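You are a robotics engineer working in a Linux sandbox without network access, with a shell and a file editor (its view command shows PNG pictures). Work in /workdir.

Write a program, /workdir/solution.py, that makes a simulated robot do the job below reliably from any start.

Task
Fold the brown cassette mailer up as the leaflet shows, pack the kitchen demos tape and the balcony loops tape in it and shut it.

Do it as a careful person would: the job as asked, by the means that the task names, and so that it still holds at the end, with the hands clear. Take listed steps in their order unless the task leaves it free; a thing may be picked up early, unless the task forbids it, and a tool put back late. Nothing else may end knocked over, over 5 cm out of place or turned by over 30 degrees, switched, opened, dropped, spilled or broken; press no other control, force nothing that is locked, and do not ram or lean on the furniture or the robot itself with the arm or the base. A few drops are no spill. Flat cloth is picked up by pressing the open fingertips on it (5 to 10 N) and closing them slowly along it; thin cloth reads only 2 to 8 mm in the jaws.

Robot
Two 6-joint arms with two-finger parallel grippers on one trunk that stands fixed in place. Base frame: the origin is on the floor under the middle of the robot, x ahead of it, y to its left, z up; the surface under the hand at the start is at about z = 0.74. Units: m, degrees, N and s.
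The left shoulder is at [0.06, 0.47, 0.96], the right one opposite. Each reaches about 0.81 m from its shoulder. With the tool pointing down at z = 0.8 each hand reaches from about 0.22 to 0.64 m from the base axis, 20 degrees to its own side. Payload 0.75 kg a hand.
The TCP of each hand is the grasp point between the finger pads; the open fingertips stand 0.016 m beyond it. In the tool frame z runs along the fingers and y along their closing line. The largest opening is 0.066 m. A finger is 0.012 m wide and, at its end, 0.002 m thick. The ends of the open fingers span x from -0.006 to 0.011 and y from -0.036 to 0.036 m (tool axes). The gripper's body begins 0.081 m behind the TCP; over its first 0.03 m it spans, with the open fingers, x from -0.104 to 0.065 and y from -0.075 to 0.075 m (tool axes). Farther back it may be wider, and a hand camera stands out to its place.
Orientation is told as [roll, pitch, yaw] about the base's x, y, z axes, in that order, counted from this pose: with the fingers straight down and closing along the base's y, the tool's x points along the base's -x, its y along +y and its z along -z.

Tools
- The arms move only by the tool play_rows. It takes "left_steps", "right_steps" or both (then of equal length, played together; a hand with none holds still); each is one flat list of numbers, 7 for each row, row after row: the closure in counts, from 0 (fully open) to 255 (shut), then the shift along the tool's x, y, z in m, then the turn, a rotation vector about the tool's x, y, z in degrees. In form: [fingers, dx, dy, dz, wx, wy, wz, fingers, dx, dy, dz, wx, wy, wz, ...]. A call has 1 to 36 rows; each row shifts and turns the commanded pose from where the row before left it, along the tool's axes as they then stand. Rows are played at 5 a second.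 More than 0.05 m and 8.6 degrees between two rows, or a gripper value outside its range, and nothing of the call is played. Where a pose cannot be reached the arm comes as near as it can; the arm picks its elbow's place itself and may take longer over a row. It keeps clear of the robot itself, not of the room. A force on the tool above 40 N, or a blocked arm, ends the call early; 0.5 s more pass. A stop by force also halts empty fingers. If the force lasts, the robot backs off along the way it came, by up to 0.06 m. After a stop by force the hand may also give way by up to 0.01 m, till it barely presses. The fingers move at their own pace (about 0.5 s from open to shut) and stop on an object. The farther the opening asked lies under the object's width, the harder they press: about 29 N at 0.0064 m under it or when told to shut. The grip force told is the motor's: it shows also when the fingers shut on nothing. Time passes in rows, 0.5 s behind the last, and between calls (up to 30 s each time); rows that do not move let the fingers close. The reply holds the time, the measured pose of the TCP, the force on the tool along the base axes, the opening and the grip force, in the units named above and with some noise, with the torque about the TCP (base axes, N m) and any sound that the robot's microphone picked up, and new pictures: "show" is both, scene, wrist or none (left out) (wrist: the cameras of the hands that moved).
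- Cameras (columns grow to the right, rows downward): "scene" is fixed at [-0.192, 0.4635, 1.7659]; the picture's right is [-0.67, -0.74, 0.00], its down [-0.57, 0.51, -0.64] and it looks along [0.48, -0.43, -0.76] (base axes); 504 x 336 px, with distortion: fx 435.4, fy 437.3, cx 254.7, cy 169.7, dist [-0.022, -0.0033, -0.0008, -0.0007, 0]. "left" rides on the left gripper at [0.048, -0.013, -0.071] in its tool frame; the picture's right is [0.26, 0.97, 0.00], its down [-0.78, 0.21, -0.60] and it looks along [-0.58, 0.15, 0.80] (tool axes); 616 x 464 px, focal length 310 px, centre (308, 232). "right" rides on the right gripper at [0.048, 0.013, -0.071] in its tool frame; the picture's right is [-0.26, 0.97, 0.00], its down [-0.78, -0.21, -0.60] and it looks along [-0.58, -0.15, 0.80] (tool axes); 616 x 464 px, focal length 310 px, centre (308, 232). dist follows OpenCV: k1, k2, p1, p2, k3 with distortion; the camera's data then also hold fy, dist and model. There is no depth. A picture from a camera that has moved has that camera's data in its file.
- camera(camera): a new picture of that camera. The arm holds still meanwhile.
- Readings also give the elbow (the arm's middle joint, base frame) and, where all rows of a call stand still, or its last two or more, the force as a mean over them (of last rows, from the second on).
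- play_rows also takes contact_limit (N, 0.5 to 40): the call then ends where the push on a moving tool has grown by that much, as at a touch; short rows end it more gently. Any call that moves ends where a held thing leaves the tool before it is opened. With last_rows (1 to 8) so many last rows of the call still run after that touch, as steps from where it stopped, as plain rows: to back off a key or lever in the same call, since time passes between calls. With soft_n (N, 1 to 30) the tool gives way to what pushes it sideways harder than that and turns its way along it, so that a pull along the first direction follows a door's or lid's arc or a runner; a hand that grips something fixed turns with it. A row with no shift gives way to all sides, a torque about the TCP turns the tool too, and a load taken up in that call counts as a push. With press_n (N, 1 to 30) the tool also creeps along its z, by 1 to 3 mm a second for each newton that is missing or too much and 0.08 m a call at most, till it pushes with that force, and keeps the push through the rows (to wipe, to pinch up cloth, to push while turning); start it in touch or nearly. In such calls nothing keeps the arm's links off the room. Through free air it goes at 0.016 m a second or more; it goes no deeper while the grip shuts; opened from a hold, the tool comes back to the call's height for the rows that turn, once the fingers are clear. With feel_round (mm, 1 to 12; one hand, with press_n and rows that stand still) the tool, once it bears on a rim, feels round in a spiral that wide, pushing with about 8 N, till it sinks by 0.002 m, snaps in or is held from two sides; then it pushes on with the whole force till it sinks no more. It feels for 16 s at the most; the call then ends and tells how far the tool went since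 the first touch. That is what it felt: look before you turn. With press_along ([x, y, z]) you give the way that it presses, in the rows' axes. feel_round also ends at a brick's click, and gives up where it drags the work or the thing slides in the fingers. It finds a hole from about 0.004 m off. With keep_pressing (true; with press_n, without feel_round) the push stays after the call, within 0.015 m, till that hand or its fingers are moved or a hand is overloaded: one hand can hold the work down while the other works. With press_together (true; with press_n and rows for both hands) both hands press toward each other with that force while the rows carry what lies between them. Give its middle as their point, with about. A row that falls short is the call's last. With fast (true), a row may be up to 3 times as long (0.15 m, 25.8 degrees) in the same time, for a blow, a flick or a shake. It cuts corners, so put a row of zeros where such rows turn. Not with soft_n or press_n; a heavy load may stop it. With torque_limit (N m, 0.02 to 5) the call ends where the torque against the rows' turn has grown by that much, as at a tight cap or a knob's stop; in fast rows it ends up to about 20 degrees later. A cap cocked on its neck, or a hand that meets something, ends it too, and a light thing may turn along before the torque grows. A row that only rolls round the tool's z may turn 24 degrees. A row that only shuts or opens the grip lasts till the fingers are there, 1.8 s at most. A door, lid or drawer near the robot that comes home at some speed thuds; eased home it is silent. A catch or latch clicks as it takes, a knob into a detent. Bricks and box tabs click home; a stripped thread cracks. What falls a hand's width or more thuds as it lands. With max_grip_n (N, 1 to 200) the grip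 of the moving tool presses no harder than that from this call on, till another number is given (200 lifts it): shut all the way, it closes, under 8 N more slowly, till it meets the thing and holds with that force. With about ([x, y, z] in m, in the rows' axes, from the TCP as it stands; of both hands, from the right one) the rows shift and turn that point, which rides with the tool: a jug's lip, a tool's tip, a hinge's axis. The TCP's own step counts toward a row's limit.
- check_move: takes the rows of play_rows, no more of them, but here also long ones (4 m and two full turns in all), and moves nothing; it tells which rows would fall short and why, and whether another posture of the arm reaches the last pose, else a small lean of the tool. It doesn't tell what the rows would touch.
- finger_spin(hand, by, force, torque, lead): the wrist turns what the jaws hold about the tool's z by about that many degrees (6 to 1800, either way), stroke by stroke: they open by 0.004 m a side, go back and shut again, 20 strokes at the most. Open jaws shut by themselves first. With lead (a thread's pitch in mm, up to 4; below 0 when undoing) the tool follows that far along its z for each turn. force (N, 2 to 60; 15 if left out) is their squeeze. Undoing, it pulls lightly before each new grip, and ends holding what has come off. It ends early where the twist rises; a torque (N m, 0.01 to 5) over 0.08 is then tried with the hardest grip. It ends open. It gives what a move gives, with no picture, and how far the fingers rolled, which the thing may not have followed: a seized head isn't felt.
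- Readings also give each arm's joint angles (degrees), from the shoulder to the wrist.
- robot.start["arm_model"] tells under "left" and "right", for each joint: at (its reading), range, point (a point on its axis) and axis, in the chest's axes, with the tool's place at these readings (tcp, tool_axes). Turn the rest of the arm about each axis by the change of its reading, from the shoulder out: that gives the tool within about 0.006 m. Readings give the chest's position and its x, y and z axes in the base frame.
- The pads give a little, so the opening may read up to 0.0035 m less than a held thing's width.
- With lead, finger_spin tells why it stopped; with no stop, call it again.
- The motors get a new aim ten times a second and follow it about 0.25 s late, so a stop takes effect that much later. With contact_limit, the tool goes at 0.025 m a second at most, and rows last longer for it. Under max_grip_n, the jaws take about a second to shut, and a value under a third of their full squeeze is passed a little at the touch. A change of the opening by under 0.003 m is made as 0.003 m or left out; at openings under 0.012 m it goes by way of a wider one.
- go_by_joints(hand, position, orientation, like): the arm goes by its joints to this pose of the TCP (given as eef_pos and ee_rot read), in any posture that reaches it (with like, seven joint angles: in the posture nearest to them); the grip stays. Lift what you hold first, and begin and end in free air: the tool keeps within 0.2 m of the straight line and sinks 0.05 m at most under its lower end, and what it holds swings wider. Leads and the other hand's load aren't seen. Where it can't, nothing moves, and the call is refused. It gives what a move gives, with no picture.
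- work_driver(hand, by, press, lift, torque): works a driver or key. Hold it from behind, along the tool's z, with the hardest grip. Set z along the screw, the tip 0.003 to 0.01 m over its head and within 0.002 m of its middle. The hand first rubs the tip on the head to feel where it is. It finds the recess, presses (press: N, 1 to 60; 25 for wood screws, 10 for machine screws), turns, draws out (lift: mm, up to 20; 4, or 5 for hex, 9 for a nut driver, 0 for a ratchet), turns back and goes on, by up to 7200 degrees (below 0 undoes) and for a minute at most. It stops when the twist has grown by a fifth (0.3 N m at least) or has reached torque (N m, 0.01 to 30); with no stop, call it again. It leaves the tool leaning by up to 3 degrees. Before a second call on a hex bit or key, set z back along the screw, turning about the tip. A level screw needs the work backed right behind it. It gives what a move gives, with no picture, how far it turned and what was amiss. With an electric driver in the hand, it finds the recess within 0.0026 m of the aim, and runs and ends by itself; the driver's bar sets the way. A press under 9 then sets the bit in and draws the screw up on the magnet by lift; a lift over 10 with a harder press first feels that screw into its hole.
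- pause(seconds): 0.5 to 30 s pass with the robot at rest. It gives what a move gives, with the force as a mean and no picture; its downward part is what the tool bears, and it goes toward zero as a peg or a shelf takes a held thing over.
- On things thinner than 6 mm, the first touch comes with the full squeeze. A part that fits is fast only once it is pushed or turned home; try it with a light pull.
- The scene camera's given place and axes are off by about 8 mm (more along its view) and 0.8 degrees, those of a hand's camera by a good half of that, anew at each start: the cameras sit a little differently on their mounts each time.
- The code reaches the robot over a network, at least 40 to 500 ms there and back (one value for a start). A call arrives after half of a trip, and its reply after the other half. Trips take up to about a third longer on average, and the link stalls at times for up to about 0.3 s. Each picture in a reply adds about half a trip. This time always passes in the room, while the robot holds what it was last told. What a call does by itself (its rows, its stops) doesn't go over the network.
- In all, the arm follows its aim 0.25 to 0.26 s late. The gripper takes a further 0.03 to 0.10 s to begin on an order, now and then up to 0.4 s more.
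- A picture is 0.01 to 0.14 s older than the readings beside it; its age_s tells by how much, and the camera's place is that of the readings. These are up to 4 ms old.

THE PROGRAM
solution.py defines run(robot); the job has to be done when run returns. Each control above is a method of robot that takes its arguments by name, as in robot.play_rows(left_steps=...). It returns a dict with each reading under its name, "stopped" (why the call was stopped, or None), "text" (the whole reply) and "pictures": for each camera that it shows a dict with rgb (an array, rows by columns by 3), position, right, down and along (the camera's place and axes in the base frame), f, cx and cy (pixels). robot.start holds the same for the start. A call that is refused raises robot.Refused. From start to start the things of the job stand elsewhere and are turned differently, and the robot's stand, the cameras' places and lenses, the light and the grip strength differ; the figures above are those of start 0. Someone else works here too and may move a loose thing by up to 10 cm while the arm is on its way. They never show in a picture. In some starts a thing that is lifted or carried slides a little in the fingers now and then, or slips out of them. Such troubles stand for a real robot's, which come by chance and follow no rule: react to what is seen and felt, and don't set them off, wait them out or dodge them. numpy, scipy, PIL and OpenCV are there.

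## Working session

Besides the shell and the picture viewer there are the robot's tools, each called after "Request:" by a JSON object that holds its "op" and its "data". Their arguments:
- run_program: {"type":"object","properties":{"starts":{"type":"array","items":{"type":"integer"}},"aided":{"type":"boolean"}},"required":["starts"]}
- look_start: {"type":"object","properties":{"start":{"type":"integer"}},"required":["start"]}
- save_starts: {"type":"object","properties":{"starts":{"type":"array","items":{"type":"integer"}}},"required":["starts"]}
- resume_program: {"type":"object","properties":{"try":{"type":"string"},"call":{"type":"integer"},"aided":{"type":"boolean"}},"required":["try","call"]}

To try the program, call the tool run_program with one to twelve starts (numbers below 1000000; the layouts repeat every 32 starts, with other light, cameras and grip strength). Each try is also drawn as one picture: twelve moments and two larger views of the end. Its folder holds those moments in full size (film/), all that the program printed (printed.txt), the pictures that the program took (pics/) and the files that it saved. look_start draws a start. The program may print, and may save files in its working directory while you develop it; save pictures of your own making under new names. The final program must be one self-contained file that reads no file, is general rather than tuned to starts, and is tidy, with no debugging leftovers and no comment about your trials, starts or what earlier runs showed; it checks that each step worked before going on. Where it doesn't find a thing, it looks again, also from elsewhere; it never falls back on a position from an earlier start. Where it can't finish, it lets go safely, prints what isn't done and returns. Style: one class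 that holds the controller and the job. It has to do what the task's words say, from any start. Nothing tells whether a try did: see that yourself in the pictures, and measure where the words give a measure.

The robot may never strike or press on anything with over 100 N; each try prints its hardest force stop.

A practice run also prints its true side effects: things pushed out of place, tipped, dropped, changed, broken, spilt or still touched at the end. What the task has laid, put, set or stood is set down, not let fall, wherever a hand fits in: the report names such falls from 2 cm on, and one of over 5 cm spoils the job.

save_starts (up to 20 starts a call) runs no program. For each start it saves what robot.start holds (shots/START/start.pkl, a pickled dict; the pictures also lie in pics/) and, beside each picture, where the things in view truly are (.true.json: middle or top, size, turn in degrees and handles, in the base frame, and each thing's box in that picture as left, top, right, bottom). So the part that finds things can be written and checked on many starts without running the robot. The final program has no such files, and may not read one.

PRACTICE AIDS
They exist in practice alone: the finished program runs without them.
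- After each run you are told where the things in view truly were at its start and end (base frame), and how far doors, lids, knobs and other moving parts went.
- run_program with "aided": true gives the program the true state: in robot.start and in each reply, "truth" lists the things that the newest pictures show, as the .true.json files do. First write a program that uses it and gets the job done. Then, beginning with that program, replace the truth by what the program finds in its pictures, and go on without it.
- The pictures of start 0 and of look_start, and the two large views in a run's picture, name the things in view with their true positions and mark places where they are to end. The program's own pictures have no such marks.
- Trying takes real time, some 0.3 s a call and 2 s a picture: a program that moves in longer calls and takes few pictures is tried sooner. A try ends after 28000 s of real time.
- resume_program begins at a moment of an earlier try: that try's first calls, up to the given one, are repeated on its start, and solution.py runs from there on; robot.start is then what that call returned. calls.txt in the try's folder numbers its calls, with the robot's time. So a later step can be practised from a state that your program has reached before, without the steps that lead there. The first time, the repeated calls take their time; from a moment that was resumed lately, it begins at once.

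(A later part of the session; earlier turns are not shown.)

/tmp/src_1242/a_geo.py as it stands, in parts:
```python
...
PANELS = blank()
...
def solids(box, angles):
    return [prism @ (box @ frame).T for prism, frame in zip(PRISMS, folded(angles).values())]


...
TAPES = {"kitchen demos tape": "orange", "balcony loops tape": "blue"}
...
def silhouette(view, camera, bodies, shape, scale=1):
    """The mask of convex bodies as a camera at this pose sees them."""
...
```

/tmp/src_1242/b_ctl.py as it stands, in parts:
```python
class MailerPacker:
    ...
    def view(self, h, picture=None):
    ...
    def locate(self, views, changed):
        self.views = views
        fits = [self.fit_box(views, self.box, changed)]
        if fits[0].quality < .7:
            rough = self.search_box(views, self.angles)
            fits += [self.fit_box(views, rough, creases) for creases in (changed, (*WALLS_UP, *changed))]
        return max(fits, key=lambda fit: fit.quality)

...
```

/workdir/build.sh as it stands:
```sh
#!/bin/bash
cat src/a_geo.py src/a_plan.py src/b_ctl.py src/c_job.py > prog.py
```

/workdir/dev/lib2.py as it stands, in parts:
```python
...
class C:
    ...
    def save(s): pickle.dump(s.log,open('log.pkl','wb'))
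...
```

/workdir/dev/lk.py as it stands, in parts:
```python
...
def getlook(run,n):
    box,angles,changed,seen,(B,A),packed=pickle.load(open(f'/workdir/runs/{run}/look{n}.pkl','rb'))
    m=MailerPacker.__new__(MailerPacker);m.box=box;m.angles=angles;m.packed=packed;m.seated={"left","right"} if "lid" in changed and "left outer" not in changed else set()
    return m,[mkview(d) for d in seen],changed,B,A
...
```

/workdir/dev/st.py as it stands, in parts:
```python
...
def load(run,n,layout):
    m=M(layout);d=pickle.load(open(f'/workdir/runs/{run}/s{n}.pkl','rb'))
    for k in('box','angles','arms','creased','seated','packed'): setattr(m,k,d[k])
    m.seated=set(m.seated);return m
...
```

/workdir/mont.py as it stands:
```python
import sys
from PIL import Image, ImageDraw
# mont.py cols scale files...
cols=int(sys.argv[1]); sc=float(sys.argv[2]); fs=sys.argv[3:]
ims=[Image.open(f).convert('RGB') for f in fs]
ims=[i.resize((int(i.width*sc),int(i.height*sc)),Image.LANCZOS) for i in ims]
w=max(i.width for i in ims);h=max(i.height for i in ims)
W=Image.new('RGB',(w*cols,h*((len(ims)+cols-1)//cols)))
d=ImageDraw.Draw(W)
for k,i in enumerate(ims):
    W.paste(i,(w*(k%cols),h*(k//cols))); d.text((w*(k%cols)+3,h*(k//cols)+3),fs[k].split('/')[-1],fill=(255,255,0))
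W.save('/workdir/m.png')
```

```bash
cd /workdir; grep -n "def " src/a_geo.py src/b_ctl.py; sed -n '/def look/,$p' src/b_ctl.py; sed -n '/def fit_box/,/^def /p' src/a_geo.py
```

```text
src/a_geo.py:27:def sin(angle):
src/a_geo.py:31:def cos(angle):
src/a_geo.py:35:def pose(point, axes=np.eye(3)):
src/a_geo.py:41:def shift(x=0, y=0, z=0):
src/a_geo.py:45:def turn(x=0, y=0, z=0, about=(0, 0, 0)):
src/a_geo.py:51:def from_twist(v):
src/a_geo.py:55:def twist(T):
src/a_geo.py:59:def between(A, B, t):
src/a_geo.py:63:def steps_between(A, B, length, angle):
src/a_geo.py:69:def up(T, distance):
src/a_geo.py:73:def back(T, distance):
src/a_geo.py:77:def place(x, y, yaw):
src/a_geo.py:82:def yaw_of(T):
src/a_geo.py:89:def aim(h, point, yaw=0, fore=0, out=0):
src/a_geo.py:95:def by_finger(T, opening, finger):
src/a_geo.py:115:def linkage(h, q):
src/a_geo.py:127:def forward(h, q):
src/a_geo.py:131:def wrap(angle):
src/a_geo.py:135:def inverse(h, T, near=None, flipped=False):
src/a_geo.py:154:def in_range(q, margin=0):
src/a_geo.py:158:def lead(h, q, way, wrench):
src/a_geo.py:175:def blank():
src/a_geo.py:209:def folded(angles):
src/a_geo.py:221:def spot(panel, angles, x, y, z=0):
src/a_geo.py:226:def clamp(panel, angles, x, y, heading, face):
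src/a_geo.py:232:def side_angles(h, total):
src/a_geo.py:236:def states(name):
src/a_geo.py:243:def rim_samples(spacing=4):
src/a_geo.py:260:def solids(box, angles):
src/a_geo.py:270:def project(view, points):
src/a_geo.py:275:def read_colours(view, rgb):
src/a_geo.py:296:def silhouette(view, camera, bodies, shape, scale=1):
src/a_geo.py:305:def overlap(views, colour, bodies):
src/a_geo.py:311:def climb(score, x, steps, rounds=4):
src/a_geo.py:327:def sample(image, pixels):
src/a_geo.py:331:def inside(image, pixels, margin):
src/a_geo.py:335:def colour_patch(views, colour, plane, half, size):
src/a_geo.py:355:def image_normals(view, points, directions):
src/a_geo.py:360:def steepest_fall(image, pixels, normals, reach):
src/a_geo.py:371:def card_edges(view, camera, box, angles, reach):
src/a_geo.py:392:def fit_outline(views, box, angles, box_slack, camera_slack, angle_slack, reaches):
src/a_geo.py:396:    def state(x):
src/a_geo.py:402:    def misses(x):
src/a_geo.py:409:    def residuals(x):
src/a_geo.py:426:def finger_rims(opening):
src/a_geo.py:440:def fit_mount(views, mount):
src/a_geo.py:444:    def seen(x, points):
src/a_geo.py:448:    def residuals(x):
src/b_ctl.py:4:    def __init__(self, robot):
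src/b_ctl.py:29:    def call(self, tool, **arguments):
src/b_ctl.py:37:    def reading(self, h):
src/b_ctl.py:41:    def joints(self, h):
src/b_ctl.py:44:    def width(self, h):
src/b_ctl.py:47:    def tcp(self, h, q):
src/b_ctl.py:52:    def tip(self, h, q):
src/b_ctl.py:55:    def goal(self, h):
src/b_ctl.py:58:    def solve(self, h, T, near=None, flipped=False):
src/b_ctl.py:62:    def command(self, h, q):
src/b_ctl.py:70:    def play(self, paths, **options):
src/b_ctl.py:102:    def take_stock(self):
src/b_ctl.py:108:    def track(self, keys, step=25, angle=6, hold=0, **options):
src/b_ctl.py:119:    def move(self, h, *poses, opening=None, **options):
src/b_ctl.py:125:    def change_posture(self, h, q):
src/b_ctl.py:143:    def swing(self, h, T, opening=None, flipped=False, angle=7):
src/b_ctl.py:158:    def settle(self, h):
src/b_ctl.py:170:    def approach(self, h, *poses, **options):
src/b_ctl.py:174:    def press(self, h, down, finger=0, fore=0):
src/b_ctl.py:181:    def held_up(self, h):
src/b_ctl.py:185:    def bear_down(self, h):
src/b_ctl.py:193:    def check_grip(self, h, what, least, most):
src/b_ctl.py:197:    def let_go(self):
src/b_ctl.py:209:    def view(self, h, picture=None):
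src/b_ctl.py:219:    def go_to_lookout(self, h):
src/b_ctl.py:225:    def search_box(self, views, angles):
src/b_ctl.py:229:        def score(x):
src/b_ctl.py:236:    def fit_box(self, views, box, changed):
src/b_ctl.py:253:    def locate(self, views, changed):
src/b_ctl.py:261:    def look(self, changed=()):
src/b_ctl.py:276:    def survey(self, h):
src/b_ctl.py:296:    def calibrate(self):
src/b_ctl.py:308:    def adjust(self, views):
src/b_ctl.py:325:        def apply(x):
src/b_ctl.py:331:        def residuals(x):
    def look(self, changed=()):
        """Measure the mailer's place and angles with both hand cameras."""
        for h in sorted(SIGN, key=lambda h: self.goal(h)[2, 3]):
            self.go_to_lookout(h)
        fit = self.locate([self.view(h) for h in SIGN], changed)
        if fit.quality < .6 or norm((fit.box - self.box)[:3, 3]) > 40:
            self.box = fit.box
            for h in SIGN:
                self.go_to_lookout(h)
                self.move(h, shift(-15, 25 * SIGN[h], 15) @ self.goal(h), hold=1)
            fit = self.locate([self.view(h) for h in SIGN], changed)
        if fit.quality < .4:
            raise Setback("the mailer is not to be seen")
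        self.box, self.angles = fit.box, fit.angles

    def survey(self, h):
        """Pictures of the flat blank from many postures of one arm."""
        self.swing(OTHER[h], inv(self.box) @ aim(OTHER[h], (300, -400 * SIGN[h], 1010)))
        views, heights = [], (130, 170, 120, 190, 150)
        for i, (yaw, fore, out) in enumerate(SURVEY):
            T = aim(h, (0, 0, 0), yaw, fore, out)
            gaze, height = T[:3, :3] @ [-.33, .15 * SIGN[h], 1], heights[i % len(heights)]
            target = (self.box @ [25, 35 * SIGN[h], 0, 1])[:3]
            camera = target + gaze / gaze[2] * (height + 85)
            T[:3, 3] = camera - T[:3, :3] @ (self.arms[h].mount - TIP)[:3, 3]
            T[0, 3] = np.clip(T[0, 3], 280, 460)
            try:
                q = self.solve(h, inv(self.box) @ T)
            except Setback:
                continue
            if in_range(q, 8) and q[4] > .35 and q[2] > .55 and len(views) < 10:
                self.swing(h, inv(self.box) @ T, (OPEN, 50, OPEN, 35, OPEN, 20)[len(views) % 6])
                views.append(self.view(h))
        return views

    def calibrate(self):
        """Find each arm's joint errors and its camera's mount, with the flat blank as the target."""
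        self.box = self.search_box([self.view(h, self.robot.start["pictures"][h]) for h in SIGN], self.angles)
        for _ in range(3):
            for h in SIGN:
                self.go_to_lookout(h)
            self.box = self.search_box([self.view(h) for h in SIGN], self.angles)
            views = self.survey("left") + self.survey("right")
            if self.adjust(views):
                return
        raise Setback("the cameras could not be calibrated on the blank")

    def adjust(self, views):
        """Fit both arms and the blank's place to the views; tell whether they agree."""
        for h, arm in self.arms.items():
            arm.mount = fit_mount([view for view in views if view.hand == h], arm.mount)
        bodies, good = solids(np.eye(4), self.angles), []
        for view in views:
            view.camera = self.tcp(view.hand, view.joints) @ self.arms[view.hand].mount
            x, _ = climb(lambda x: overlap([view], "card", [body @ place(*x).T for body in bodies]),
                         (*self.box[:2, 3], yaw_of(self.box)), (16, 16, 6))
            fit = fit_outline([view], place(*x), self.angles, [1e-3] * 3, (30, 30, 30, 6, 6, 6), {}, (16, 8, 4, 3))
            if fit.quality > .6 and fit.hits > 80:
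                view.seen = inv(fit.box) @ fit.cameras[0]
                spread = 2.25 * inv(fit.information[3:, 3:]) + np.diag([.3] * 3 + [.06] * 3) ** 2
                view.weight = np.linalg.cholesky(inv(spread)).T
                good.append(view)
        slack, rough = np.r_[np.tile([3] * 6 + [3] * 3 + [.17] * 3 + [2, 2, 1], 2), 50, 50, 20], self.box

        def apply(x):
            x = x * slack
            for arm, part in zip(self.arms.values(), (x[:15], x[15:30])):
                arm.zero, arm.tool, arm.base = np.radians(part[:6]), from_twist(part[6:12]), shift(*part[12:])
            self.box = rough @ shift(*x[30:32]) @ turn(z=x[32])

        def residuals(x):
            apply(x)
            return np.concatenate([view.weight @ twist(inv(self.box @ view.seen) @ self.tcp(view.hand, view.joints)
                                                       @ self.arms[view.hand].mount) for view in good] + [x])

        if min(sum(view.hand == h for view in good) for h in SIGN) < 5:
            return False
        result = least_squares(residuals, np.zeros(33), loss="soft_l1", f_scale=2)
        agree = np.sqrt(np.mean(result.fun[:-33] ** 2)) < 2.5
        apply(result.x * agree)
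        return agree
```

```bash
cd /workdir; p=runs/109_start140/pics; python3 mont.py 4 .62 $p/508_left.png $p/529_left.png $p/549_left.png $p/567_left.png $p/509_right.png $p/530_right.png $p/550_right.png $p/568_right.png; sed -n 207,260p src/b_ctl.py; sed -n 228,268p src/a_geo.py; sed -n 368,424p src/a_geo.py; cat src/a_plan.py; sed -n '/^54[0-9]/,$p' runs/109_start140/calls.txt | cut -c1-200
```

```text
    # ------------------------------------------------------------ seeing

    def view(self, h, picture=None):
        if picture is None:
            self.move(h, hold=1, show="wrist")
            picture = self.reply["pictures"][h]
        view = SimpleNamespace(hand=h, joints=self.joints(h), opening=self.width(h), focal=picture["f"],
                               centre=np.array([picture["cx"], picture["cy"]]))
        view.camera = self.tcp(h, view.joints) @ self.arms[h].mount
        read_colours(view, picture["rgb"])
        return view

    def go_to_lookout(self, h):
        """Bring a hand to its own side of the mailer, high up, with its camera on it."""
        x, y = self.box[:2, 3]
        point = (np.clip(x - 10, 290, 400), y + 135) if h == "left" else (np.clip(x - 10, 290, 330), min(y - 135, 0))
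        self.swing(h, inv(self.box) @ aim(h, (*point, TABLE + 255), -90, 0, 20 if h == "left" else 8), OPEN)

    def search_box(self, views, angles):
        """The mailer's rough place anywhere on the table."""
        bodies = solids(np.eye(4), angles)

        def score(x):
            return overlap(views, "card", [body @ place(*x).T for body in bodies])

        grid = [(x, y, yaw) for x in range(230, 500, 35) for y in range(-110, 340, 35) for yaw in range(-48, 49, 16)]
        found = [climb(score, x, (16, 16, 8)) for x in sorted(grid, key=score)[-4:]]
        return place(*max(found, key=lambda item: item[1])[0])

    def fit_box(self, views, box, changed):
        """Fit the mailer's place and angles, from a place near by and for any angle of the changed creases."""
        rigid = TRAY if len(self.seated) == 2 else ()
        angles = self.angles | dict.fromkeys(rigid, 90)
        for _ in range(2):
            bodies = solids(np.eye(4), angles)
            x, _ = climb(lambda x: overlap(views, "card", [body @ place(*x).T for body in bodies]),
                         (*box[:2, 3], yaw_of(box)), (8, 8, 4), 3)
            box = place(*x)
            for name in changed:
                angles.update(max(states(name), key=lambda state: overlap(views, "card", solids(box, angles | state))
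                                  - .3 * sum(abs(angle - self.angles[part]) for part, angle in state.items())))
        slack = {name: 3 for name in PANELS if angles[name] and name not in rigid} | dict.fromkeys(changed, 12)
        if angles["lid"] == 90:
            del slack["lid"]  # A shut lid has no edge of its own in the silhouette.
        return fit_outline(views, box, angles, (20, 20, 10), (1.2, 1.2, 1.2, .25, .25, .25), slack, (9, 5, 3))

    def locate(self, views, changed):
        self.views = views
        fits = [self.fit_box(views, self.box, changed)]
        if fits[0].quality < .7:
            rough = self.search_box(views, self.angles)
            fits += [self.fit_box(views, rough, creases) for creases in (changed, (*WALLS_UP, *changed))]
        return max(fits, key=lambda fit: fit.quality)

    along, closing = np.array([cos(heading), sin(heading), 0]), np.array([0, 0, face])
    return folded(angles)[panel] @ pose((x, y, CARD / 2), np.c_[np.cross(closing, along), closing, along])


def side_angles(h, total):
    return {f"{h} {part}": np.interp(total, ROLLING.sum(1), ROLLING[:, i]) for i, part in enumerate(SIDE_PARTS)}


def states(name):
    """The angles that a crease may have come to; an outer wall's crease stands for its whole side."""
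    if "outer" in name:
        return [{name.replace("outer", part): a for part, a in zip(SIDE_PARTS, state)} for state in SIDE_STATES]
    return [{name: angle} for angle in ([*range(-12, 77, 4), 90] if name == "lid" else range(0, 121, 4))]


def rim_samples(spacing=4):
    """Points all round each panel: the panel's number, the point on both faces, and the rim's direction."""
    owner, points, directions = [], [], []
    for number, (*_, outline) in enumerate(PANELS.values()):
        for a, b in zip(np.array(outline), np.roll(outline, 1, 0)):
            count = max(1, int(norm(b - a) / spacing))
            for t in (np.arange(count) + .5) / count:
                owner.append(number)
                points.append([[*(a + t * (b - a)), z, 1] for z in (0, CARD)])
                directions.append([*(b - a) / norm(b - a), 0, 0])
    return np.array(owner), np.array(points), np.array(directions)


RIM_OWNER, RIM_POINTS, RIM_DIRECTIONS = rim_samples()
PRISMS = [np.array([(x, y, z, 1) for x, y in outline for z in (0, CARD)]) for *_, outline in PANELS.values()]


def solids(box, angles):
    return [prism @ (box @ frame).T for prism, frame in zip(PRISMS, folded(angles).values())]


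TAPE = np.array([109, 17, 70])
TAPES = {"kitchen demos tape": "orange", "balcony loops tape": "blue"}


# ---------------------------------------------------------------- pictures
    return pixels + offset[:, None] * normals, fall[rows, peak][:, 3]


def card_edges(view, camera, box, angles, reach):
    """Pair the points of the mailer's silhouette with the card's edges near them in the picture."""
    mask = silhouette(view, camera, solids(box, angles), view.warmth.shape)
    frames = (inv(camera) @ box @ np.array(list(folded(angles).values())))[RIM_OWNER]
    points = np.einsum("nij,nfj->nfi", frames, RIM_POINTS)
    normals = image_normals(view, points[:, 0], np.einsum("nij,nj->ni", frames, RIM_DIRECTIONS))
    index, normals = np.tile(np.arange(len(points)), 2), np.r_[normals, -normals]
    both = project(view, points)[index]
    face = np.einsum("nfi,ni->nf", both, normals).argmax(1)
    pixels = both[np.arange(len(face)), face]
    keep = inside(mask, pixels, reach + 3) & (points[index, 0, 2] > 30)
    for distance in (2.5, 6):
        keep &= sample(mask, pixels + distance * normals) == 0
    keep &= sample(view.dark, pixels + 2 * normals) == 0
    index, face, pixels, normals = index[keep], face[keep], pixels[keep], normals[keep]
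    targets, fall = steepest_fall(view.warmth, pixels, normals, reach)
    found = (fall > .05) & (sample(view.dark, targets + 2 * normals) == 0)
    return SimpleNamespace(owner=RIM_OWNER[index[found]], points=RIM_POINTS[index, face][found],
                           targets=targets[found], normals=normals[found], sought=len(index))


def fit_outline(views, box, angles, box_slack, camera_slack, angle_slack, reaches):
    """Adjust the box's place, the cameras and the named angles until the silhouettes lie on the card's edges."""
    slack = np.r_[box_slack, np.tile(camera_slack, len(views)), list(angle_slack.values())]

    def state(x):
        x = x * slack
        cameras = [view.camera @ from_twist(x[3 + 6 * i:9 + 6 * i]) for i, view in enumerate(views)]
        bent = {name: angles[name] + d for name, d in zip(angle_slack, x[3 + 6 * len(views):])}
        return cameras, box @ shift(x[0], x[1]) @ turn(z=x[2]), {**angles, **bent}

    def misses(x):
        cameras, placed, bent = state(x)
        frames = placed @ np.array(list(folded(bent).values()))
        return np.concatenate([
            ((project(view, np.einsum("nij,nj->ni", (inv(camera) @ frames)[e.owner], e.points)) - e.targets)
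             * e.normals).sum(1) for view, camera, e in zip(views, cameras, edges)])

    def residuals(x):
        d = misses(x) / scale
        return np.r_[np.sign(d) * np.sqrt(np.log1p(d ** 2)), 2 * x]

    x = np.zeros(len(slack))
    for reach in reaches:
        cameras, placed, bent = state(x)
        edges, scale = [card_edges(*pair, placed, bent, reach) for pair in zip(views, cameras)], max(.8, reach / 4)
        result = least_squares(residuals, x, max_nfev=12, xtol=1e-3, ftol=1e-4)
        x = result.x
    hits = (abs(misses(x)) < 1.5).sum()
    cameras, placed, bent = state(x)
    return SimpleNamespace(cameras=cameras, box=placed, angles=bent, hits=hits,
                           quality=hits / max(sum(e.sought for e in edges), 60),
                           information=result.jac.T @ result.jac / np.outer(slack, slack))

# ---------------------------------------------------------------- the plan

# For each stage: the most steps, and the most of them that may go wrong.
TRIES, SETBACKS = 14, 5
# Places of the mailer (x, y, yaw in the robot's frame) at which the hands reach the work of each stage.
BACK_STATION = (312, 215, 0)
FRONT_STATION = (415, 225, -14)
EAR_STATION = (345, 195, -6)
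RIGHT_STATION = (338, 125, -5)
BOX_STATION = (360, 112, -10)
SPARE_STATION = (365, 220, -10)
# For each long wall: the grip's x and heading on its ear, the ear's course, the deepest bend, the angle at rest.
WALL_FOLDS = {"back": (76, 239, (54, 37, -5, -22, -22), 134, 79), "front": (-76, -43, (56, 35, 0, -20, -32), 153, 88)}
# Postures of a hand as (yaw, fore, out): for the calibration views, and at the start and end of a sweep.
SURVEY = [(15, 0, 0), (0, 20, 25), (-25, -15, 30), (-45, 10, -10), (-70, 20, 15), (-90, -15, 10), (-110, 5, 35),
          (-135, -10, -5), (-160, 15, 20), (-180, -15, 15), (-150, 0, 40), (-100, 15, 30), (-60, 0, 35), (-10, 5, 40)]
EAR_POSTURES = {"left front ear": ((30, -10, 35), (0, 8, 41)), "left back ear": ((-70, 0, 48), (-5, 22, 43)),
                "right front ear": ((-52, 6, 22), (-100, -2, 44)), "right back ear": ((-55, 30, 24), (-16, 25, 33))}
WING_POSTURES = {"left": {0: (60, -28, 50), 140: (56, 17, 62), 172: (56, 33, 62)},
                 "right": {0: (-89, -29, 43), 140: (-57, 7, 60), 168: (-57, 17, 60)}}
# While rolling a side: the finger's x, and the courses of the hand's out, fore and yaw.
SIDE_POSTURES = {"left": (-12, (30, 15, 10), (-10, -3), (50, 0)), "right": (-6, (48, 25, 13), (-3, 7), (52, 0))}
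```

View /workdir/m.png

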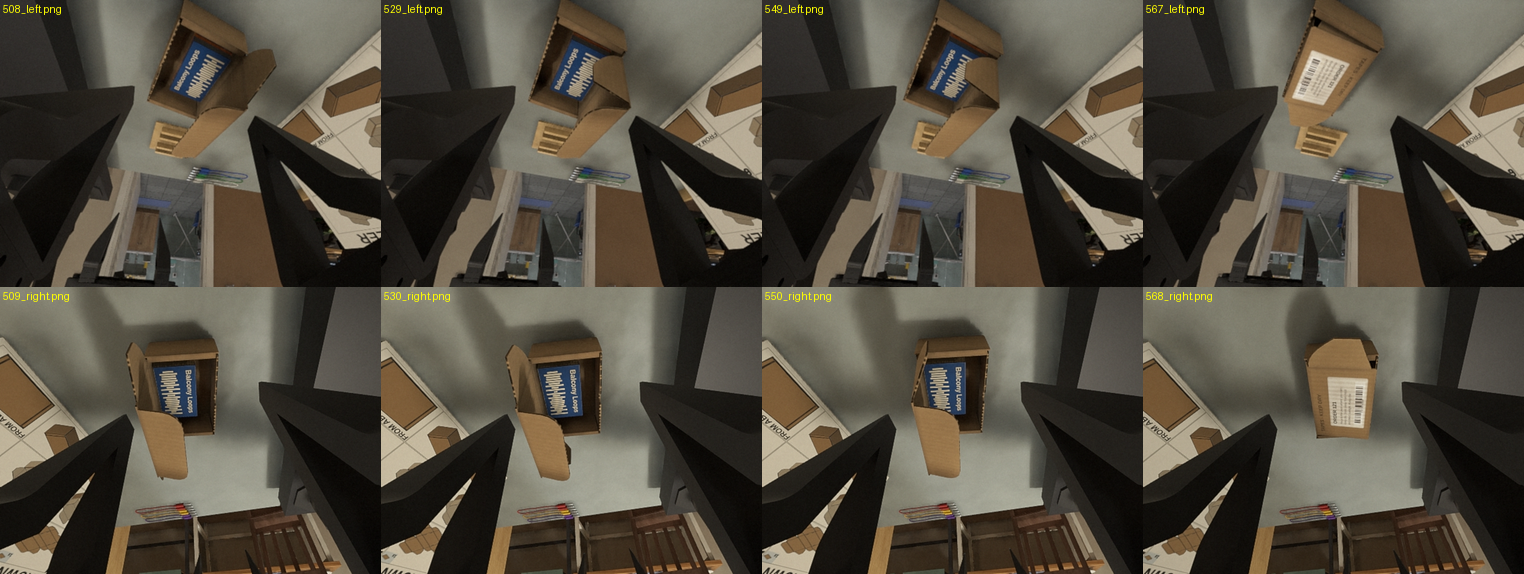

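```bash
cd /workdir; cat > /tmp/crop.py <<'E'
import glob,sys,os
from PIL import Image, ImageDraw
S=list(range(130,142)); S.remove(135)
W=Image.new('RGB',(6*260,4*300))
d=ImageDraw.Draw(W)
for k,s in enumerate(S):
    fs=sorted(glob.glob(f'runs/109_start{s}/pics/*_right.png'))[-2]
    fl=sorted(glob.glob(f'runs/109_start{s}/pics/*_left.png'))[-2]
    W.paste(Image.open(fs).crop((200,50,400,280)).resize((260,300),Image.LANCZOS),(260*(k%6),600*(k//6)))
    W.paste(Image.open(fl).crop((190,0,430,277)).resize((260,300),Image.LANCZOS),(260*(k%6),600*(k//6)+300))
    d.text((260*(k%6)+3,600*(k//6)+3),f'{s} {os.path.basename(fs)}',fill=(255,255,0))
W.save('m.png')
E
python3 /tmp/crop.py; sed -n '/^ *53[0-9]/,/^ *55[0-9]/p' runs/109_start140/calls.txt | cut -c1-220; cat runs/109_start140/pics/550_right.json; ls dev; cat dev/lk.py | head -40
```

```text
{"position": [0.3158, -0.0764, 1.0757], "right": [-0.9545, 0.2979, -0.0127], "down": [0.2019, 0.677, 0.7077], "along": [0.2194, 0.673, -0.7064], "f": 309.9, "cx": 308.0, "cy": 232.0, "age_s": 0.028}base0.py
cal.pkl
cal2.pkl
cal_051_start2.pkl
cal_052_start16.pkl
cal_052_start23.pkl
cal_052_start5.pkl
cal_052_start7.pkl
chk.py
e1.py
e10.py
e11.py
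e12.py
e13.py
e14.py
e15.py
e16.py
e17.py
e18.py
e19.py
e2.py
e20.py
e21.py
e22.py
e23.py
e24.py
e25.py
e26.py
e3.py
e4.py
e5.py
e6.py
e7.py
e8.py
e9.py
ed.py
ex_fall.py
ex_off.py
fmask.npy
fw.py
geo2.py
hook.py
kin.py
layouts.pkl
lib0.py
lib1.py
lib2.py
lk.py
m7.py
mock.py
mock2.py
mount.pkl
mrec.py
reg.py
spoil.py
st.py
t1.py
t10.py
t11.py
t12.py
t13.py
t14.py
t15.py
t16.py
t17.py
t18.py
t19.py
t2.py
t20.py
t21.py
t22.py
t23.py
t24.py
t25.py
t26.py
t27.py
t28.py
t3.py
t4.py
t5.py
t6.py
t7.py
t8.py
t9.py
tp.py
tr.sh
tr2.py
tr3.py
ts.py
u1.py
u2.py
u3.py
u4.py
u5.py
u6.py
u7.py
u8.py
util.py
views.pkl
vis1.py
vt.py
wp.py
x1.py
x2.py
x3.py
import sys;sys.path.insert(0,'/workdir/dev')
from vt import *
def getlook(run,n):
    box,angles,changed,seen,(B,A),packed=pickle.load(open(f'/workdir/runs/{run}/look{n}.pkl','rb'))
    m=MailerPacker.__new__(MailerPacker);m.box=box;m.angles=angles;m.packed=packed;m.seated={"left","right"} if "lid" in changed and "left outer" not in changed else set()
    return m,[mkview(d) for d in seen],changed,B,A
if __name__=='__main__':
    m,views,changed,B,A=getlook(sys.argv[1],int(sys.argv[2]))
    print(changed,{k:round(v) for k,v in m.angles.items() if v})
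    fit=m.locate(views,changed);print(fit.quality,{k:round(v) for k,v in fit.angles.items() if v}, A)
    sheet([draw(v,solids(fit.box,fit.angles),camera=c) for v,c in zip(views,fit.cameras)]+[draw(v,solids(m.box,m.angles),'card') for v in views],2,.9)
```

View /workdir/m.png

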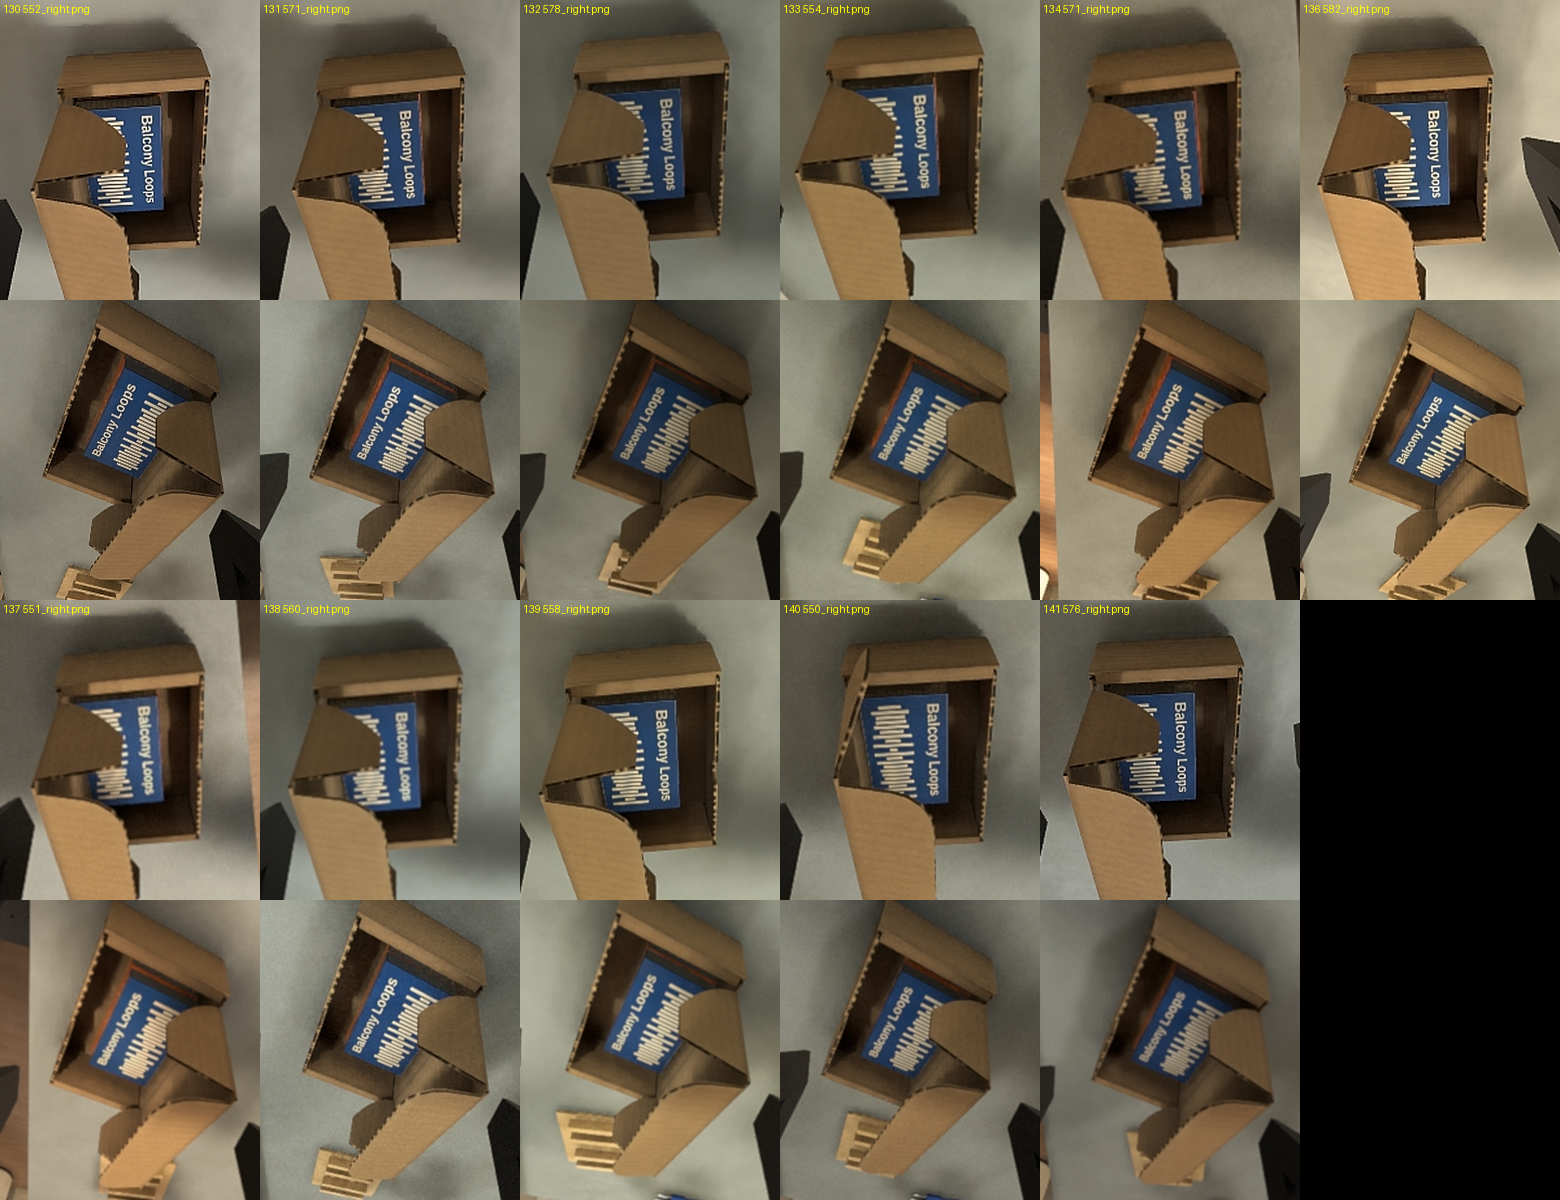

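```bash
cd /workdir; sed -n 270,312p src/a_geo.py; sed -n 175,225p src/a_geo.py; tail -45 runs/109_start140/calls.txt | cut -c1-200 | head -32; ls runs/*/look*.pkl | cut -d/ -f2 | sort | uniq -c | tail -30; cat dev/vt.py | head -40
```

```text
def project(view, points):
    """Pixels of points given in the camera's frame."""
    return view.focal * points[..., :2] / np.maximum(points[..., 2:3], 1) + view.centre


def read_colours(view, rgb):
    """Take the light's cast from the grey table, and mark card, tapes and the dark robot in the picture."""
    rgb = gaussian_filter(rgb.astype(np.float32), (.8, .8, 0)) + 1
    red, yellow = np.log(rgb[..., 0] / rgb[..., 1]), np.log(rgb[..., 1] / rgb[..., 2])
    bright = rgb.max(-1)
    grey = (bright > 60) & (abs(red) < .12) & (abs(yellow) < .22)
    cast = np.median(red[grey]), np.median(yellow[grey])
    red, yellow = red - cast[0], yellow - cast[1]
    view.light = np.median(bright[grey])
    view.grey = rgb.mean(-1)
    view.warmth = (rgb[..., 0] - np.exp(sum(cast)) * rgb[..., 2]) / view.light
    dark = (bright < .36 * view.light) & (abs(red + yellow) < .35) | (bright < .15 * view.light)
    view.dark = cv2.dilate(dark.astype(np.uint8), np.ones((5, 5)))
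    marks = {"card": (red > .1) & (yellow > .17), "blue": (red < -.14) & (yellow < -.2),
             "orange": (red > .5) & (yellow > .4) & (bright * (1 - np.exp(-red)) > .22 * view.light)}
    tapes = cv2.morphologyEx(np.uint8((marks["blue"] | marks["orange"]) & ~dark), cv2.MORPH_OPEN, np.ones((5, 5)))
    unknown = {"card": dark | (cv2.dilate(tapes, np.ones((23, 23))) > 0), "blue": dark, "orange": dark}
    view.marks = {name: cv2.resize(np.float32(np.where(unknown[name], 0, 2 * mark - 1)), None, fx=.5, fy=.5,
                                   interpolation=cv2.INTER_AREA) for name, mark in marks.items()}


def silhouette(view, camera, bodies, shape, scale=1):
    """The mask of convex bodies as a camera at this pose sees them."""
    mask, T = np.zeros(shape, np.uint8), inv(camera).T
    for body in bodies:
        corners = np.clip(project(view, body @ T) * scale - .5, -2000, 2000)
        cv2.fillConvexPoly(mask, cv2.convexHull(np.round(16 * corners).astype(np.int32)), 1, shift=4)
    return mask


def overlap(views, colour, bodies):
    """Pixels of this colour less pixels of other colours under the bodies' silhouette."""
    return sum(cv2.sumElems(view.marks[colour] * silhouette(view, view.camera, bodies, view.marks[colour].shape, .5))[0]
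               for view in views)


def climb(score, x, steps, rounds=4):
    """Pattern search for the highest score, halving the steps in each round."""
def blank():
    """Each panel of the flat blank: its parent, a point on its crease, the crease's axis and its outline."""
    round_end = [(212, 67.5), (244, 67), (254, 64), (260.5, 56.7), (263.3, 47)]
    panels = {
        "base": (None, (0, 0), (0, 0), [(-52.5, -83.3), (52.5, -83.3), (52.5, 83.3), (-52.5, 83.3)]),
        "front": ("base", (-52.5, 0), (0, 1), [(-52.5, 80), (-110, 80), (-110, -80), (-52.5, -80)]),
        "back": ("base", (52.5, 0), (0, -1), [(52.5, -80), (110.5, -80), (110.5, 80), (52.5, 80)]),
        "lid": ("back", (110.5, 0), (0, -1), [(110.5, -72), (212, -72), (212, 72), (110.5, 72)]),
        "flap": ("lid", (212, 0), (0, -1), [(x, -y) for x, y in round_end] + round_end[::-1])}
    ear = [(55.5, 80), (108.5, 80), (106.5, 103), (92.5, 126.8), (58.5, 126.8), (55.5, 122)]
    wing = [(112.5, 72), (204, 72), (188.3, 120), (157, 120), (139.3, 109.8), (125.3, 97.5), (115.5, 84)]
    for h, s in SIGN.items():
        for name, parent, crease, outline in (
                ("front ear", "front", 80, [(-x, y) for x, y in ear]),
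                ("back ear", "back", 80, ear),
                ("outer", "base", 83.3, [(-54, 83.3), (54, 83.3), (54, 141.2), (-54, 141.2)]),
                ("top", f"{h} outer", 141.2, [(-49.5, 141.2), (49.5, 141.2), (49.5, 148.1), (-49.5, 148.1)]),
                ("inner", f"{h} top", 148.1, [(-49.5, 148.1), (49.5, 148.1), (47, 203), (-47, 203)]),
                ("wing", "lid", 72, wing)):
            panels[f"{h} {name}"] = (parent, (0, s * crease), (s, 0), [(x, s * y) for x, y in outline])
    return panels


PANELS = blank()
SIDE_PARTS = ("outer", "top", "inner")
# The angles that a side's three creases take on as it is pushed up and rolled over.
ROLLING = np.array([[0, 0, 0], [30, 7, 6], [55, 11, 9], [78, 18, 13], [90, 32, 16], [90, 68, 22], [90, 85, 32],
                    [90, 90, 48], [90, 90, 70], [90, 90, 90]])
# The angles at which a side comes to rest: flat, lifted, raised, sprung back from rolling, and locked.
SIDE_STATES = [(0, 0, 0), (10, 1, 0), (30, 6, 2), (51, 30, 2), (51, 30, 30), (51, 47, 35), (46, 41, 70), (90, 90, 90)]
TRAY = [name for name in PANELS if name not in ("base", "lid", "flap", "left wing", "right wing")]
WALLS_UP = {"front": 90, "back": 90}


def folded(angles):
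    """Where each panel lies at these crease angles, as a move from its place in the flat blank."""
    frames = {"base": np.eye(4)}
    for name, (parent, point, axis, _) in PANELS.items():
        if parent:
            angle = angles.get(name, 0)
            frames[name] = frames[parent]
            if angle:
                frames[name] = frames[name] @ turn(axis[0] * angle, axis[1] * angle, about=(*point, CARD / 2))
    return frames


def spot(panel, angles, x, y, z=0):
    """Where a point of the flat blank lies at these angles; z = 0 is the panel's outer face."""
    return (folded(angles)[panel] @ [x, y, z, 1])[:3]


469 1288.2 s play_rows
470 1289.9 s play_rows
471 1291.2 s play_rows
472 1293.7 s play_rows
473 1296.0 s play_rows
474 1300.9 s play_rows
475 1302.1 s play_rows
476 1303.3 s play_rows
477 1307.3 s play_rows
478 1313.5 s play_rows
479 1314.9 s play_rows
480 1316.0 s play_rows
481 1318.3 s play_rows
482 1319.8 s play_rows
483 1320.9 s play_rows
484 1324.8 s play_rows
485 1326.9 s play_rows
486 1332.2 s play_rows
487 1362.9 s pause
488 1365.7 s play_rows
489 1367.4 s play_rows
490 1368.7 s play_rows
491 1371.6 s play_rows
492 1377.8 s play_rows
493 1380.4 s play_rows
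494 1381.5 s play_rows
495 1382.7 s play_rows
496 1386.8 s play_rows
497 1388.7 s play_rows
498 1390.0 s play_rows
499 1391.1 s play_rows
500 1392.1 s play_rows
     27 106_start116
     22 106_start117
     24 106_start118
     25 106_start119
     29 106_start120
     25 106_start121
     23 106_start122
     22 106_start124
     20 106_start125
     23 106_start128
     13 107_start104
     14 107_start113
     14 107_start116
     13 107_start118
     14 107_start119
     14 107_start120
     15 107_start125
     14 107_start69
     15 107_start70
     14 107_start74
     13 107_start75
     12 107_start77
     15 108_start116
     15 108_start118
     14 108_start119
     14 108_start120
     15 108_start70
     14 108_start74
     14 108_start75
     14 108_start77
import sys,time,glob;sys.path.insert(0,'/workdir/dev')
from mock2 import *
def cuboid(T, size): return np.array([(*size * (np.array(corner) - .5), 1) for corner in np.ndindex(2, 2, 2)]) @ T.T
from PIL import Image
def load(run,n):
    m=MailerPacker.__new__(MailerPacker);m.__dict__.update(pickle.load(open(f'/workdir/runs/{run}/s{n}.pkl','rb')));return m
def mkview(d):
    v=SimpleNamespace(**d);v.rgb=cv2.imdecode(d['png'],1);read_colours(v,v.rgb);return v
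def picview(m,run,name):
    st=int(run.split('start')[1])%32;h=name.split('_')[1];nom=MailerPacker(Robot(st)).arms[h].mount
    j=json.load(open(f'/workdir/runs/{run}/pics/{name}.json'));u,_,w=np.linalg.svd(np.c_[j['right'],j['down'],j['along']])
    q=inverse(h,pose(1000*np.array(j['position']),u@w)@inv(nom))
    v=SimpleNamespace(hand=h,joints=q,focal=j['f'],centre=np.array([j['cx'],j['cy']]),camera=m.tcp(h,q)@m.arms[h].mount,rgb=np.array(Image.open(f'/workdir/runs/{run}/pics/{name}.png').convert('RGB')))
    read_colours(v,v.rgb);return v
def draw(v,bodies,colour=None,camera=None):
    im=v.rgb.copy()
    if colour: im=(im*.6).astype(np.uint8);im[cv2.resize(v.marks[colour],im.shape[1::-1])>0]+=100
    for b in bodies:
        c=project(v,b@inv(v.camera if camera is None else camera).T);cv2.polylines(im,[cv2.convexHull(np.round(16*np.clip(c-.5,-2000,2000)).astype(np.int32))],True,(0,255,0),1,cv2.LINE_AA,4)
    return im
def sheet(ims,cols=3,scale=.8):
    ims=[cv2.resize(i,None,fx=scale,fy=scale,interpolation=cv2.INTER_AREA) for i in ims];ims+=[ims[0]*0]*(-len(ims)%cols)
    Image.fromarray(np.vstack([np.hstack(ims[i:i+cols]) for i in range(0,len(ims),cols)])).save('/workdir/m.png')
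```

Request:
{"op": "resume_program", "data": {"try": "none", "call": 0}}

```text
refused: try: one of 109_start137, 109_start140, 109_start133, 109_start130, 109_start132, 109_start141, 109_start134, 109_start138, 109_start131, 109_start136, 109_start139, 109_start135
```

```bash
cd /workdir; cp -r src /tmp/src_1312; python3 - <<'E'
import re
p='src/a_geo.py';s=open(p).read()
s=s.replace('''def climb(score''','''def share(view, colour, body):
    """How much of a body's silhouette has this colour."""
    mask = silhouette(view, view.camera, [body], view.marks[colour].shape, .5) > 0
    return (view.marks[colour][mask] > 0).sum() / max(mask.sum(), 1)


def climb(score''',1)
open(p,'w').write(s)
E
./build.sh; cat > /tmp/w.py <<'E'
import sys;sys.path.insert(0,'/workdir/dev')
from lk import *
for d in sorted(glob.glob('runs/106_start*')):
    run=d.split('/')[1];n=len(glob.glob(d+'/look*.pkl'))
    ks=sorted(int(f.split('look')[1][:-4]) for f in glob.glob(d+'/look*.pkl'))
    for k in ks[-5:]:
        box,angles,changed,seen,(B,A),packed=pickle.load(open(f'{d}/look{k}.pkl','rb'))
        if len(packed)<2 or 'lid' not in changed: continue
        m,views,changed,B,A=getlook(run,k)
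        shut=m.angles['lid']==90
        fit=m.locate(views,changed+(('left wing','right wing') if shut else ()))
        out=[]
        for v in views:
            w=v.hand+' wing'
            out.append([round(share(v,TAPES[packed[-1]],solids(fit.box,fit.angles|{w:a})[list(PANELS).index(w)]),2) for a in (75,85,95)])
        print(run,k,changed[1:],'fit',[round(fit.angles[x]) for x in ('lid','left wing','right wing')],'true',[round(A.get(x,-1)) for x in ('lid','left wing','right wing')] if A else None,out,flush=True)
E
timeout 100 python3 /tmp/w.py
```

```text
106_start104 447 () fit [0, 0, 0] true None [[np.float64(0.13), np.float64(0.12), np.float64(0.11)], [np.float64(0.16), np.float64(0.16), np.float64(0.14)]]
106_start104 467 ('flap',) fit [1, 0, 0] true None [[np.float64(0.14), np.float64(0.13), np.float64(0.12)], [np.float64(0.17), np.float64(0.16), np.float64(0.15)]]
106_start104 487 ('left wing',) fit [-3, 98, 0] true None [[np.float64(0.03), np.float64(0.02), np.float64(0.0)], [np.float64(0.15), np.float64(0.14), np.float64(0.13)]]
106_start104 509 ('right wing',) fit [-3, 97, 98] true None [[np.float64(0.02), np.float64(0.01), np.float64(0.0)], [np.float64(0.03), np.float64(0.01), np.float64(0.0)]]
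106_start104 527 ('flap',) fit [90, 96, 96] true None [[np.float64(0.0), np.float64(0.0), np.float64(0.0)], [np.float64(0.0), np.float64(0.0), np.float64(0.0)]]
106_start117 443 () fit [-1, 0, 0] true None [[np.float64(0.12), np.float64(0.12), np.float64(0.11)], [np.float64(0.18), np.float64(0.17), np.float64(0.15)]]
106_start117 461 ('flap',) fit [0, 0, 0] true None [[np.float64(0.14), np.float64(0.14), np.float64(0.13)], [np.float64(0.15), np.float64(0.15), np.float64(0.13)]]
106_start117 481 ('left wing',) fit [-3, 97, 0] true None [[np.float64(0.02), np.float64(0.01), np.float64(0.0)], [np.float64(0.15), np.float64(0.13), np.float64(0.13)]]
106_start117 503 ('right wing',) fit [-2, 97, 83] true None [[np.float64(0.02), np.float64(0.01), np.float64(0.0)], [np.float64(0.04), np.float64(0.02), np.float64(0.0)]]
106_start117 522 ('flap',) fit [90, 96, 84] true None [[np.float64(0.0), np.float64(0.0), np.float64(0.0)], [np.float64(0.0), np.float64(0.0), np.float64(0.0)]]
106_start121 471 ('flap',) fit [0, 0, 0] true None [[np.float64(0.09), np.float64(0.1), np.float64(0.09)], [np.float64(0.18), np.float64(0.16), np.float64(0.16)]]
106_start121 491 ('left wing',) fit [-3, 119, 0] true None [[np.float64(0.01), np.float64(0.01), np.float64(0.0)], [np.float64(0.15), np.float64(0.14), np.float64(0.13)]]
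106_start121 513 ('right wing',) fit [3, 119, 29] true None [[np.float64(0.02), np.float64(0.01), np.float64(0.0)], [np.float64(0.25), np.float64(0.27), np.float64(0.25)]]
106_start121 536 ('right wing',) fit [-3, 121, 94] true None [[np.float64(0.02), np.float64(0.01), np.float64(0.0)], [np.float64(0.04), np.float64(0.01), np.float64(0.0)]]
106_start121 555 ('flap',) fit [90, 120, 96] true None [[np.float64(0.0), np.float64(0.0), np.float64(0.0)], [np.float64(0.0), np.float64(0.0), np.float64(0.0)]]
106_start122 439 () fit [-1, 0, 0] true None [[np.float64(0.13), np.float64(0.12), np.float64(0.11)], [np.float64(0.17), np.float64(0.18), np.float64(0.17)]]
106_start122 455 ('flap',) fit [0, 0, 0] true None [[np.float64(0.13), np.float64(0.12), np.float64(0.11)], [np.float64(0.19), np.float64(0.21), np.float64(0.19)]]
106_start122 477 ('left wing',) fit [-2, 69, 0] true None [[np.float64(0.03), np.float64(0.02), np.float64(0.0)], [np.float64(0.17), np.float64(0.16), np.float64(0.15)]]
106_start122 496 ('right wing',) fit [-2, 68, 91] true None [[np.float64(0.03), np.float64(0.01), np.float64(0.0)], [np.float64(0.03), np.float64(0.02), np.float64(0.0)]]
106_start122 514 ('flap',) fit [90, 71, 92] true None [[np.float64(0.0), np.float64(0.0), np.float64(0.0)], [np.float64(0.0), np.float64(0.0), np.float64(0.0)]]
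106_start124 430 () fit [-1, 0, 0] true None [[np.float64(0.11), np.float64(0.12), np.float64(0.11)], [np.float64(0.16), np.float64(0.17), np.float64(0.16)]]
106_start124 447 ('flap',) fit [0, 0, 0] true None [[np.float64(0.11), np.float64(0.12), np.float64(0.11)], [np.float64(0.17), np.float64(0.18), np.float64(0.16)]]
106_start124 469 ('left wing',) fit [-2, 98, 0] true None [[np.float64(0.02), np.float64(0.01), np.float64(0.0)], [np.float64(0.15), np.float64(0.13), np.float64(0.13)]]
106_start124 491 ('right wing',) fit [-2, 98, 91] true None [[np.float64(0.02), np.float64(0.01), np.float64(0.0)], [np.float64(0.04), np.float64(0.02), np.float64(0.0)]]
106_start124 508 ('flap',) fit [90, 100, 92] true None [[np.float64(0.0), np.float64(0.0), np.float64(0.0)], [np.float64(0.0), np.float64(0.0), np.float64(0.0)]]
106_start128 443 () fit [-1, 0, 0] true None [[np.float64(0.13), np.float64(0.12), np.float64(0.11)], [np.float64(0.15), np.float64(0.16), np.float64(0.15)]]
106_start128 463 ('flap',) fit [0, 0, 0] true None [[np.float64(0.13), np.float64(0.13), np.float64(0.12)], [np.float64(0.16), np.float64(0.17), np.float64(0.16)]]
106_start128 482 ('left wing',) fit [-3, 97, 0] true None [[np.float64(0.02), np.float64(0.01), np.float64(0.0)], [np.float64(0.14), np.float64(0.13), np.float64(0.13)]]
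106_start128 500 ('right wing',) fit [-2, 97, 96] true None [[np.float64(0.02), np.float64(0.01), np.float64(0.0)], [np.float64(0.03), np.float64(0.01), np.float64(0.0)]]
106_start128 519 ('flap',) fit [90, 96, 96] true None [[np.float64(0.0), np.float64(0.0), np.float64(0.0)], [np.float64(0.0), np.float64(0.0), np.float64(0.0)]]
```

```bash
cd /workdir; cat runs/109_start135/printed.txt; p=runs/109_start135/pics; ls $p/*_right.png | tail -14 | tr '\n' ' '; python3 mont.py 5 .5 $(ls $p/*_right.png | tail -10)
```

```text
Setback: the right inner wall did not click home
Setback: the right inner wall did not click home
Setback: the right inner wall did not click home
Setback: the right inner wall did not click home
Setback: the right inner wall did not click home
Stopped: it did not work in several tries. Not done: right side rolled, left side rolled, first tape packed, second tape packed, tuck flap bent, left wing bent, right wing bent, lid shut.
runs/109_start135/pics/154_right.png runs/109_start135/pics/168_right.png runs/109_start135/pics/186_right.png runs/109_start135/pics/204_right.png runs/109_start135/pics/224_right.png runs/109_start135/pics/258_right.png runs/109_start135/pics/289_right.png runs/109_start135/pics/318_right.png runs/109_start135/pics/430_right.png runs/109_start135/pics/544_right.png runs/109_start135/pics/559_right.png runs/109_start135/pics/667_right.png runs/109_start135/pics/777_right.png runs/109_start135/pics/890_right.png 
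```

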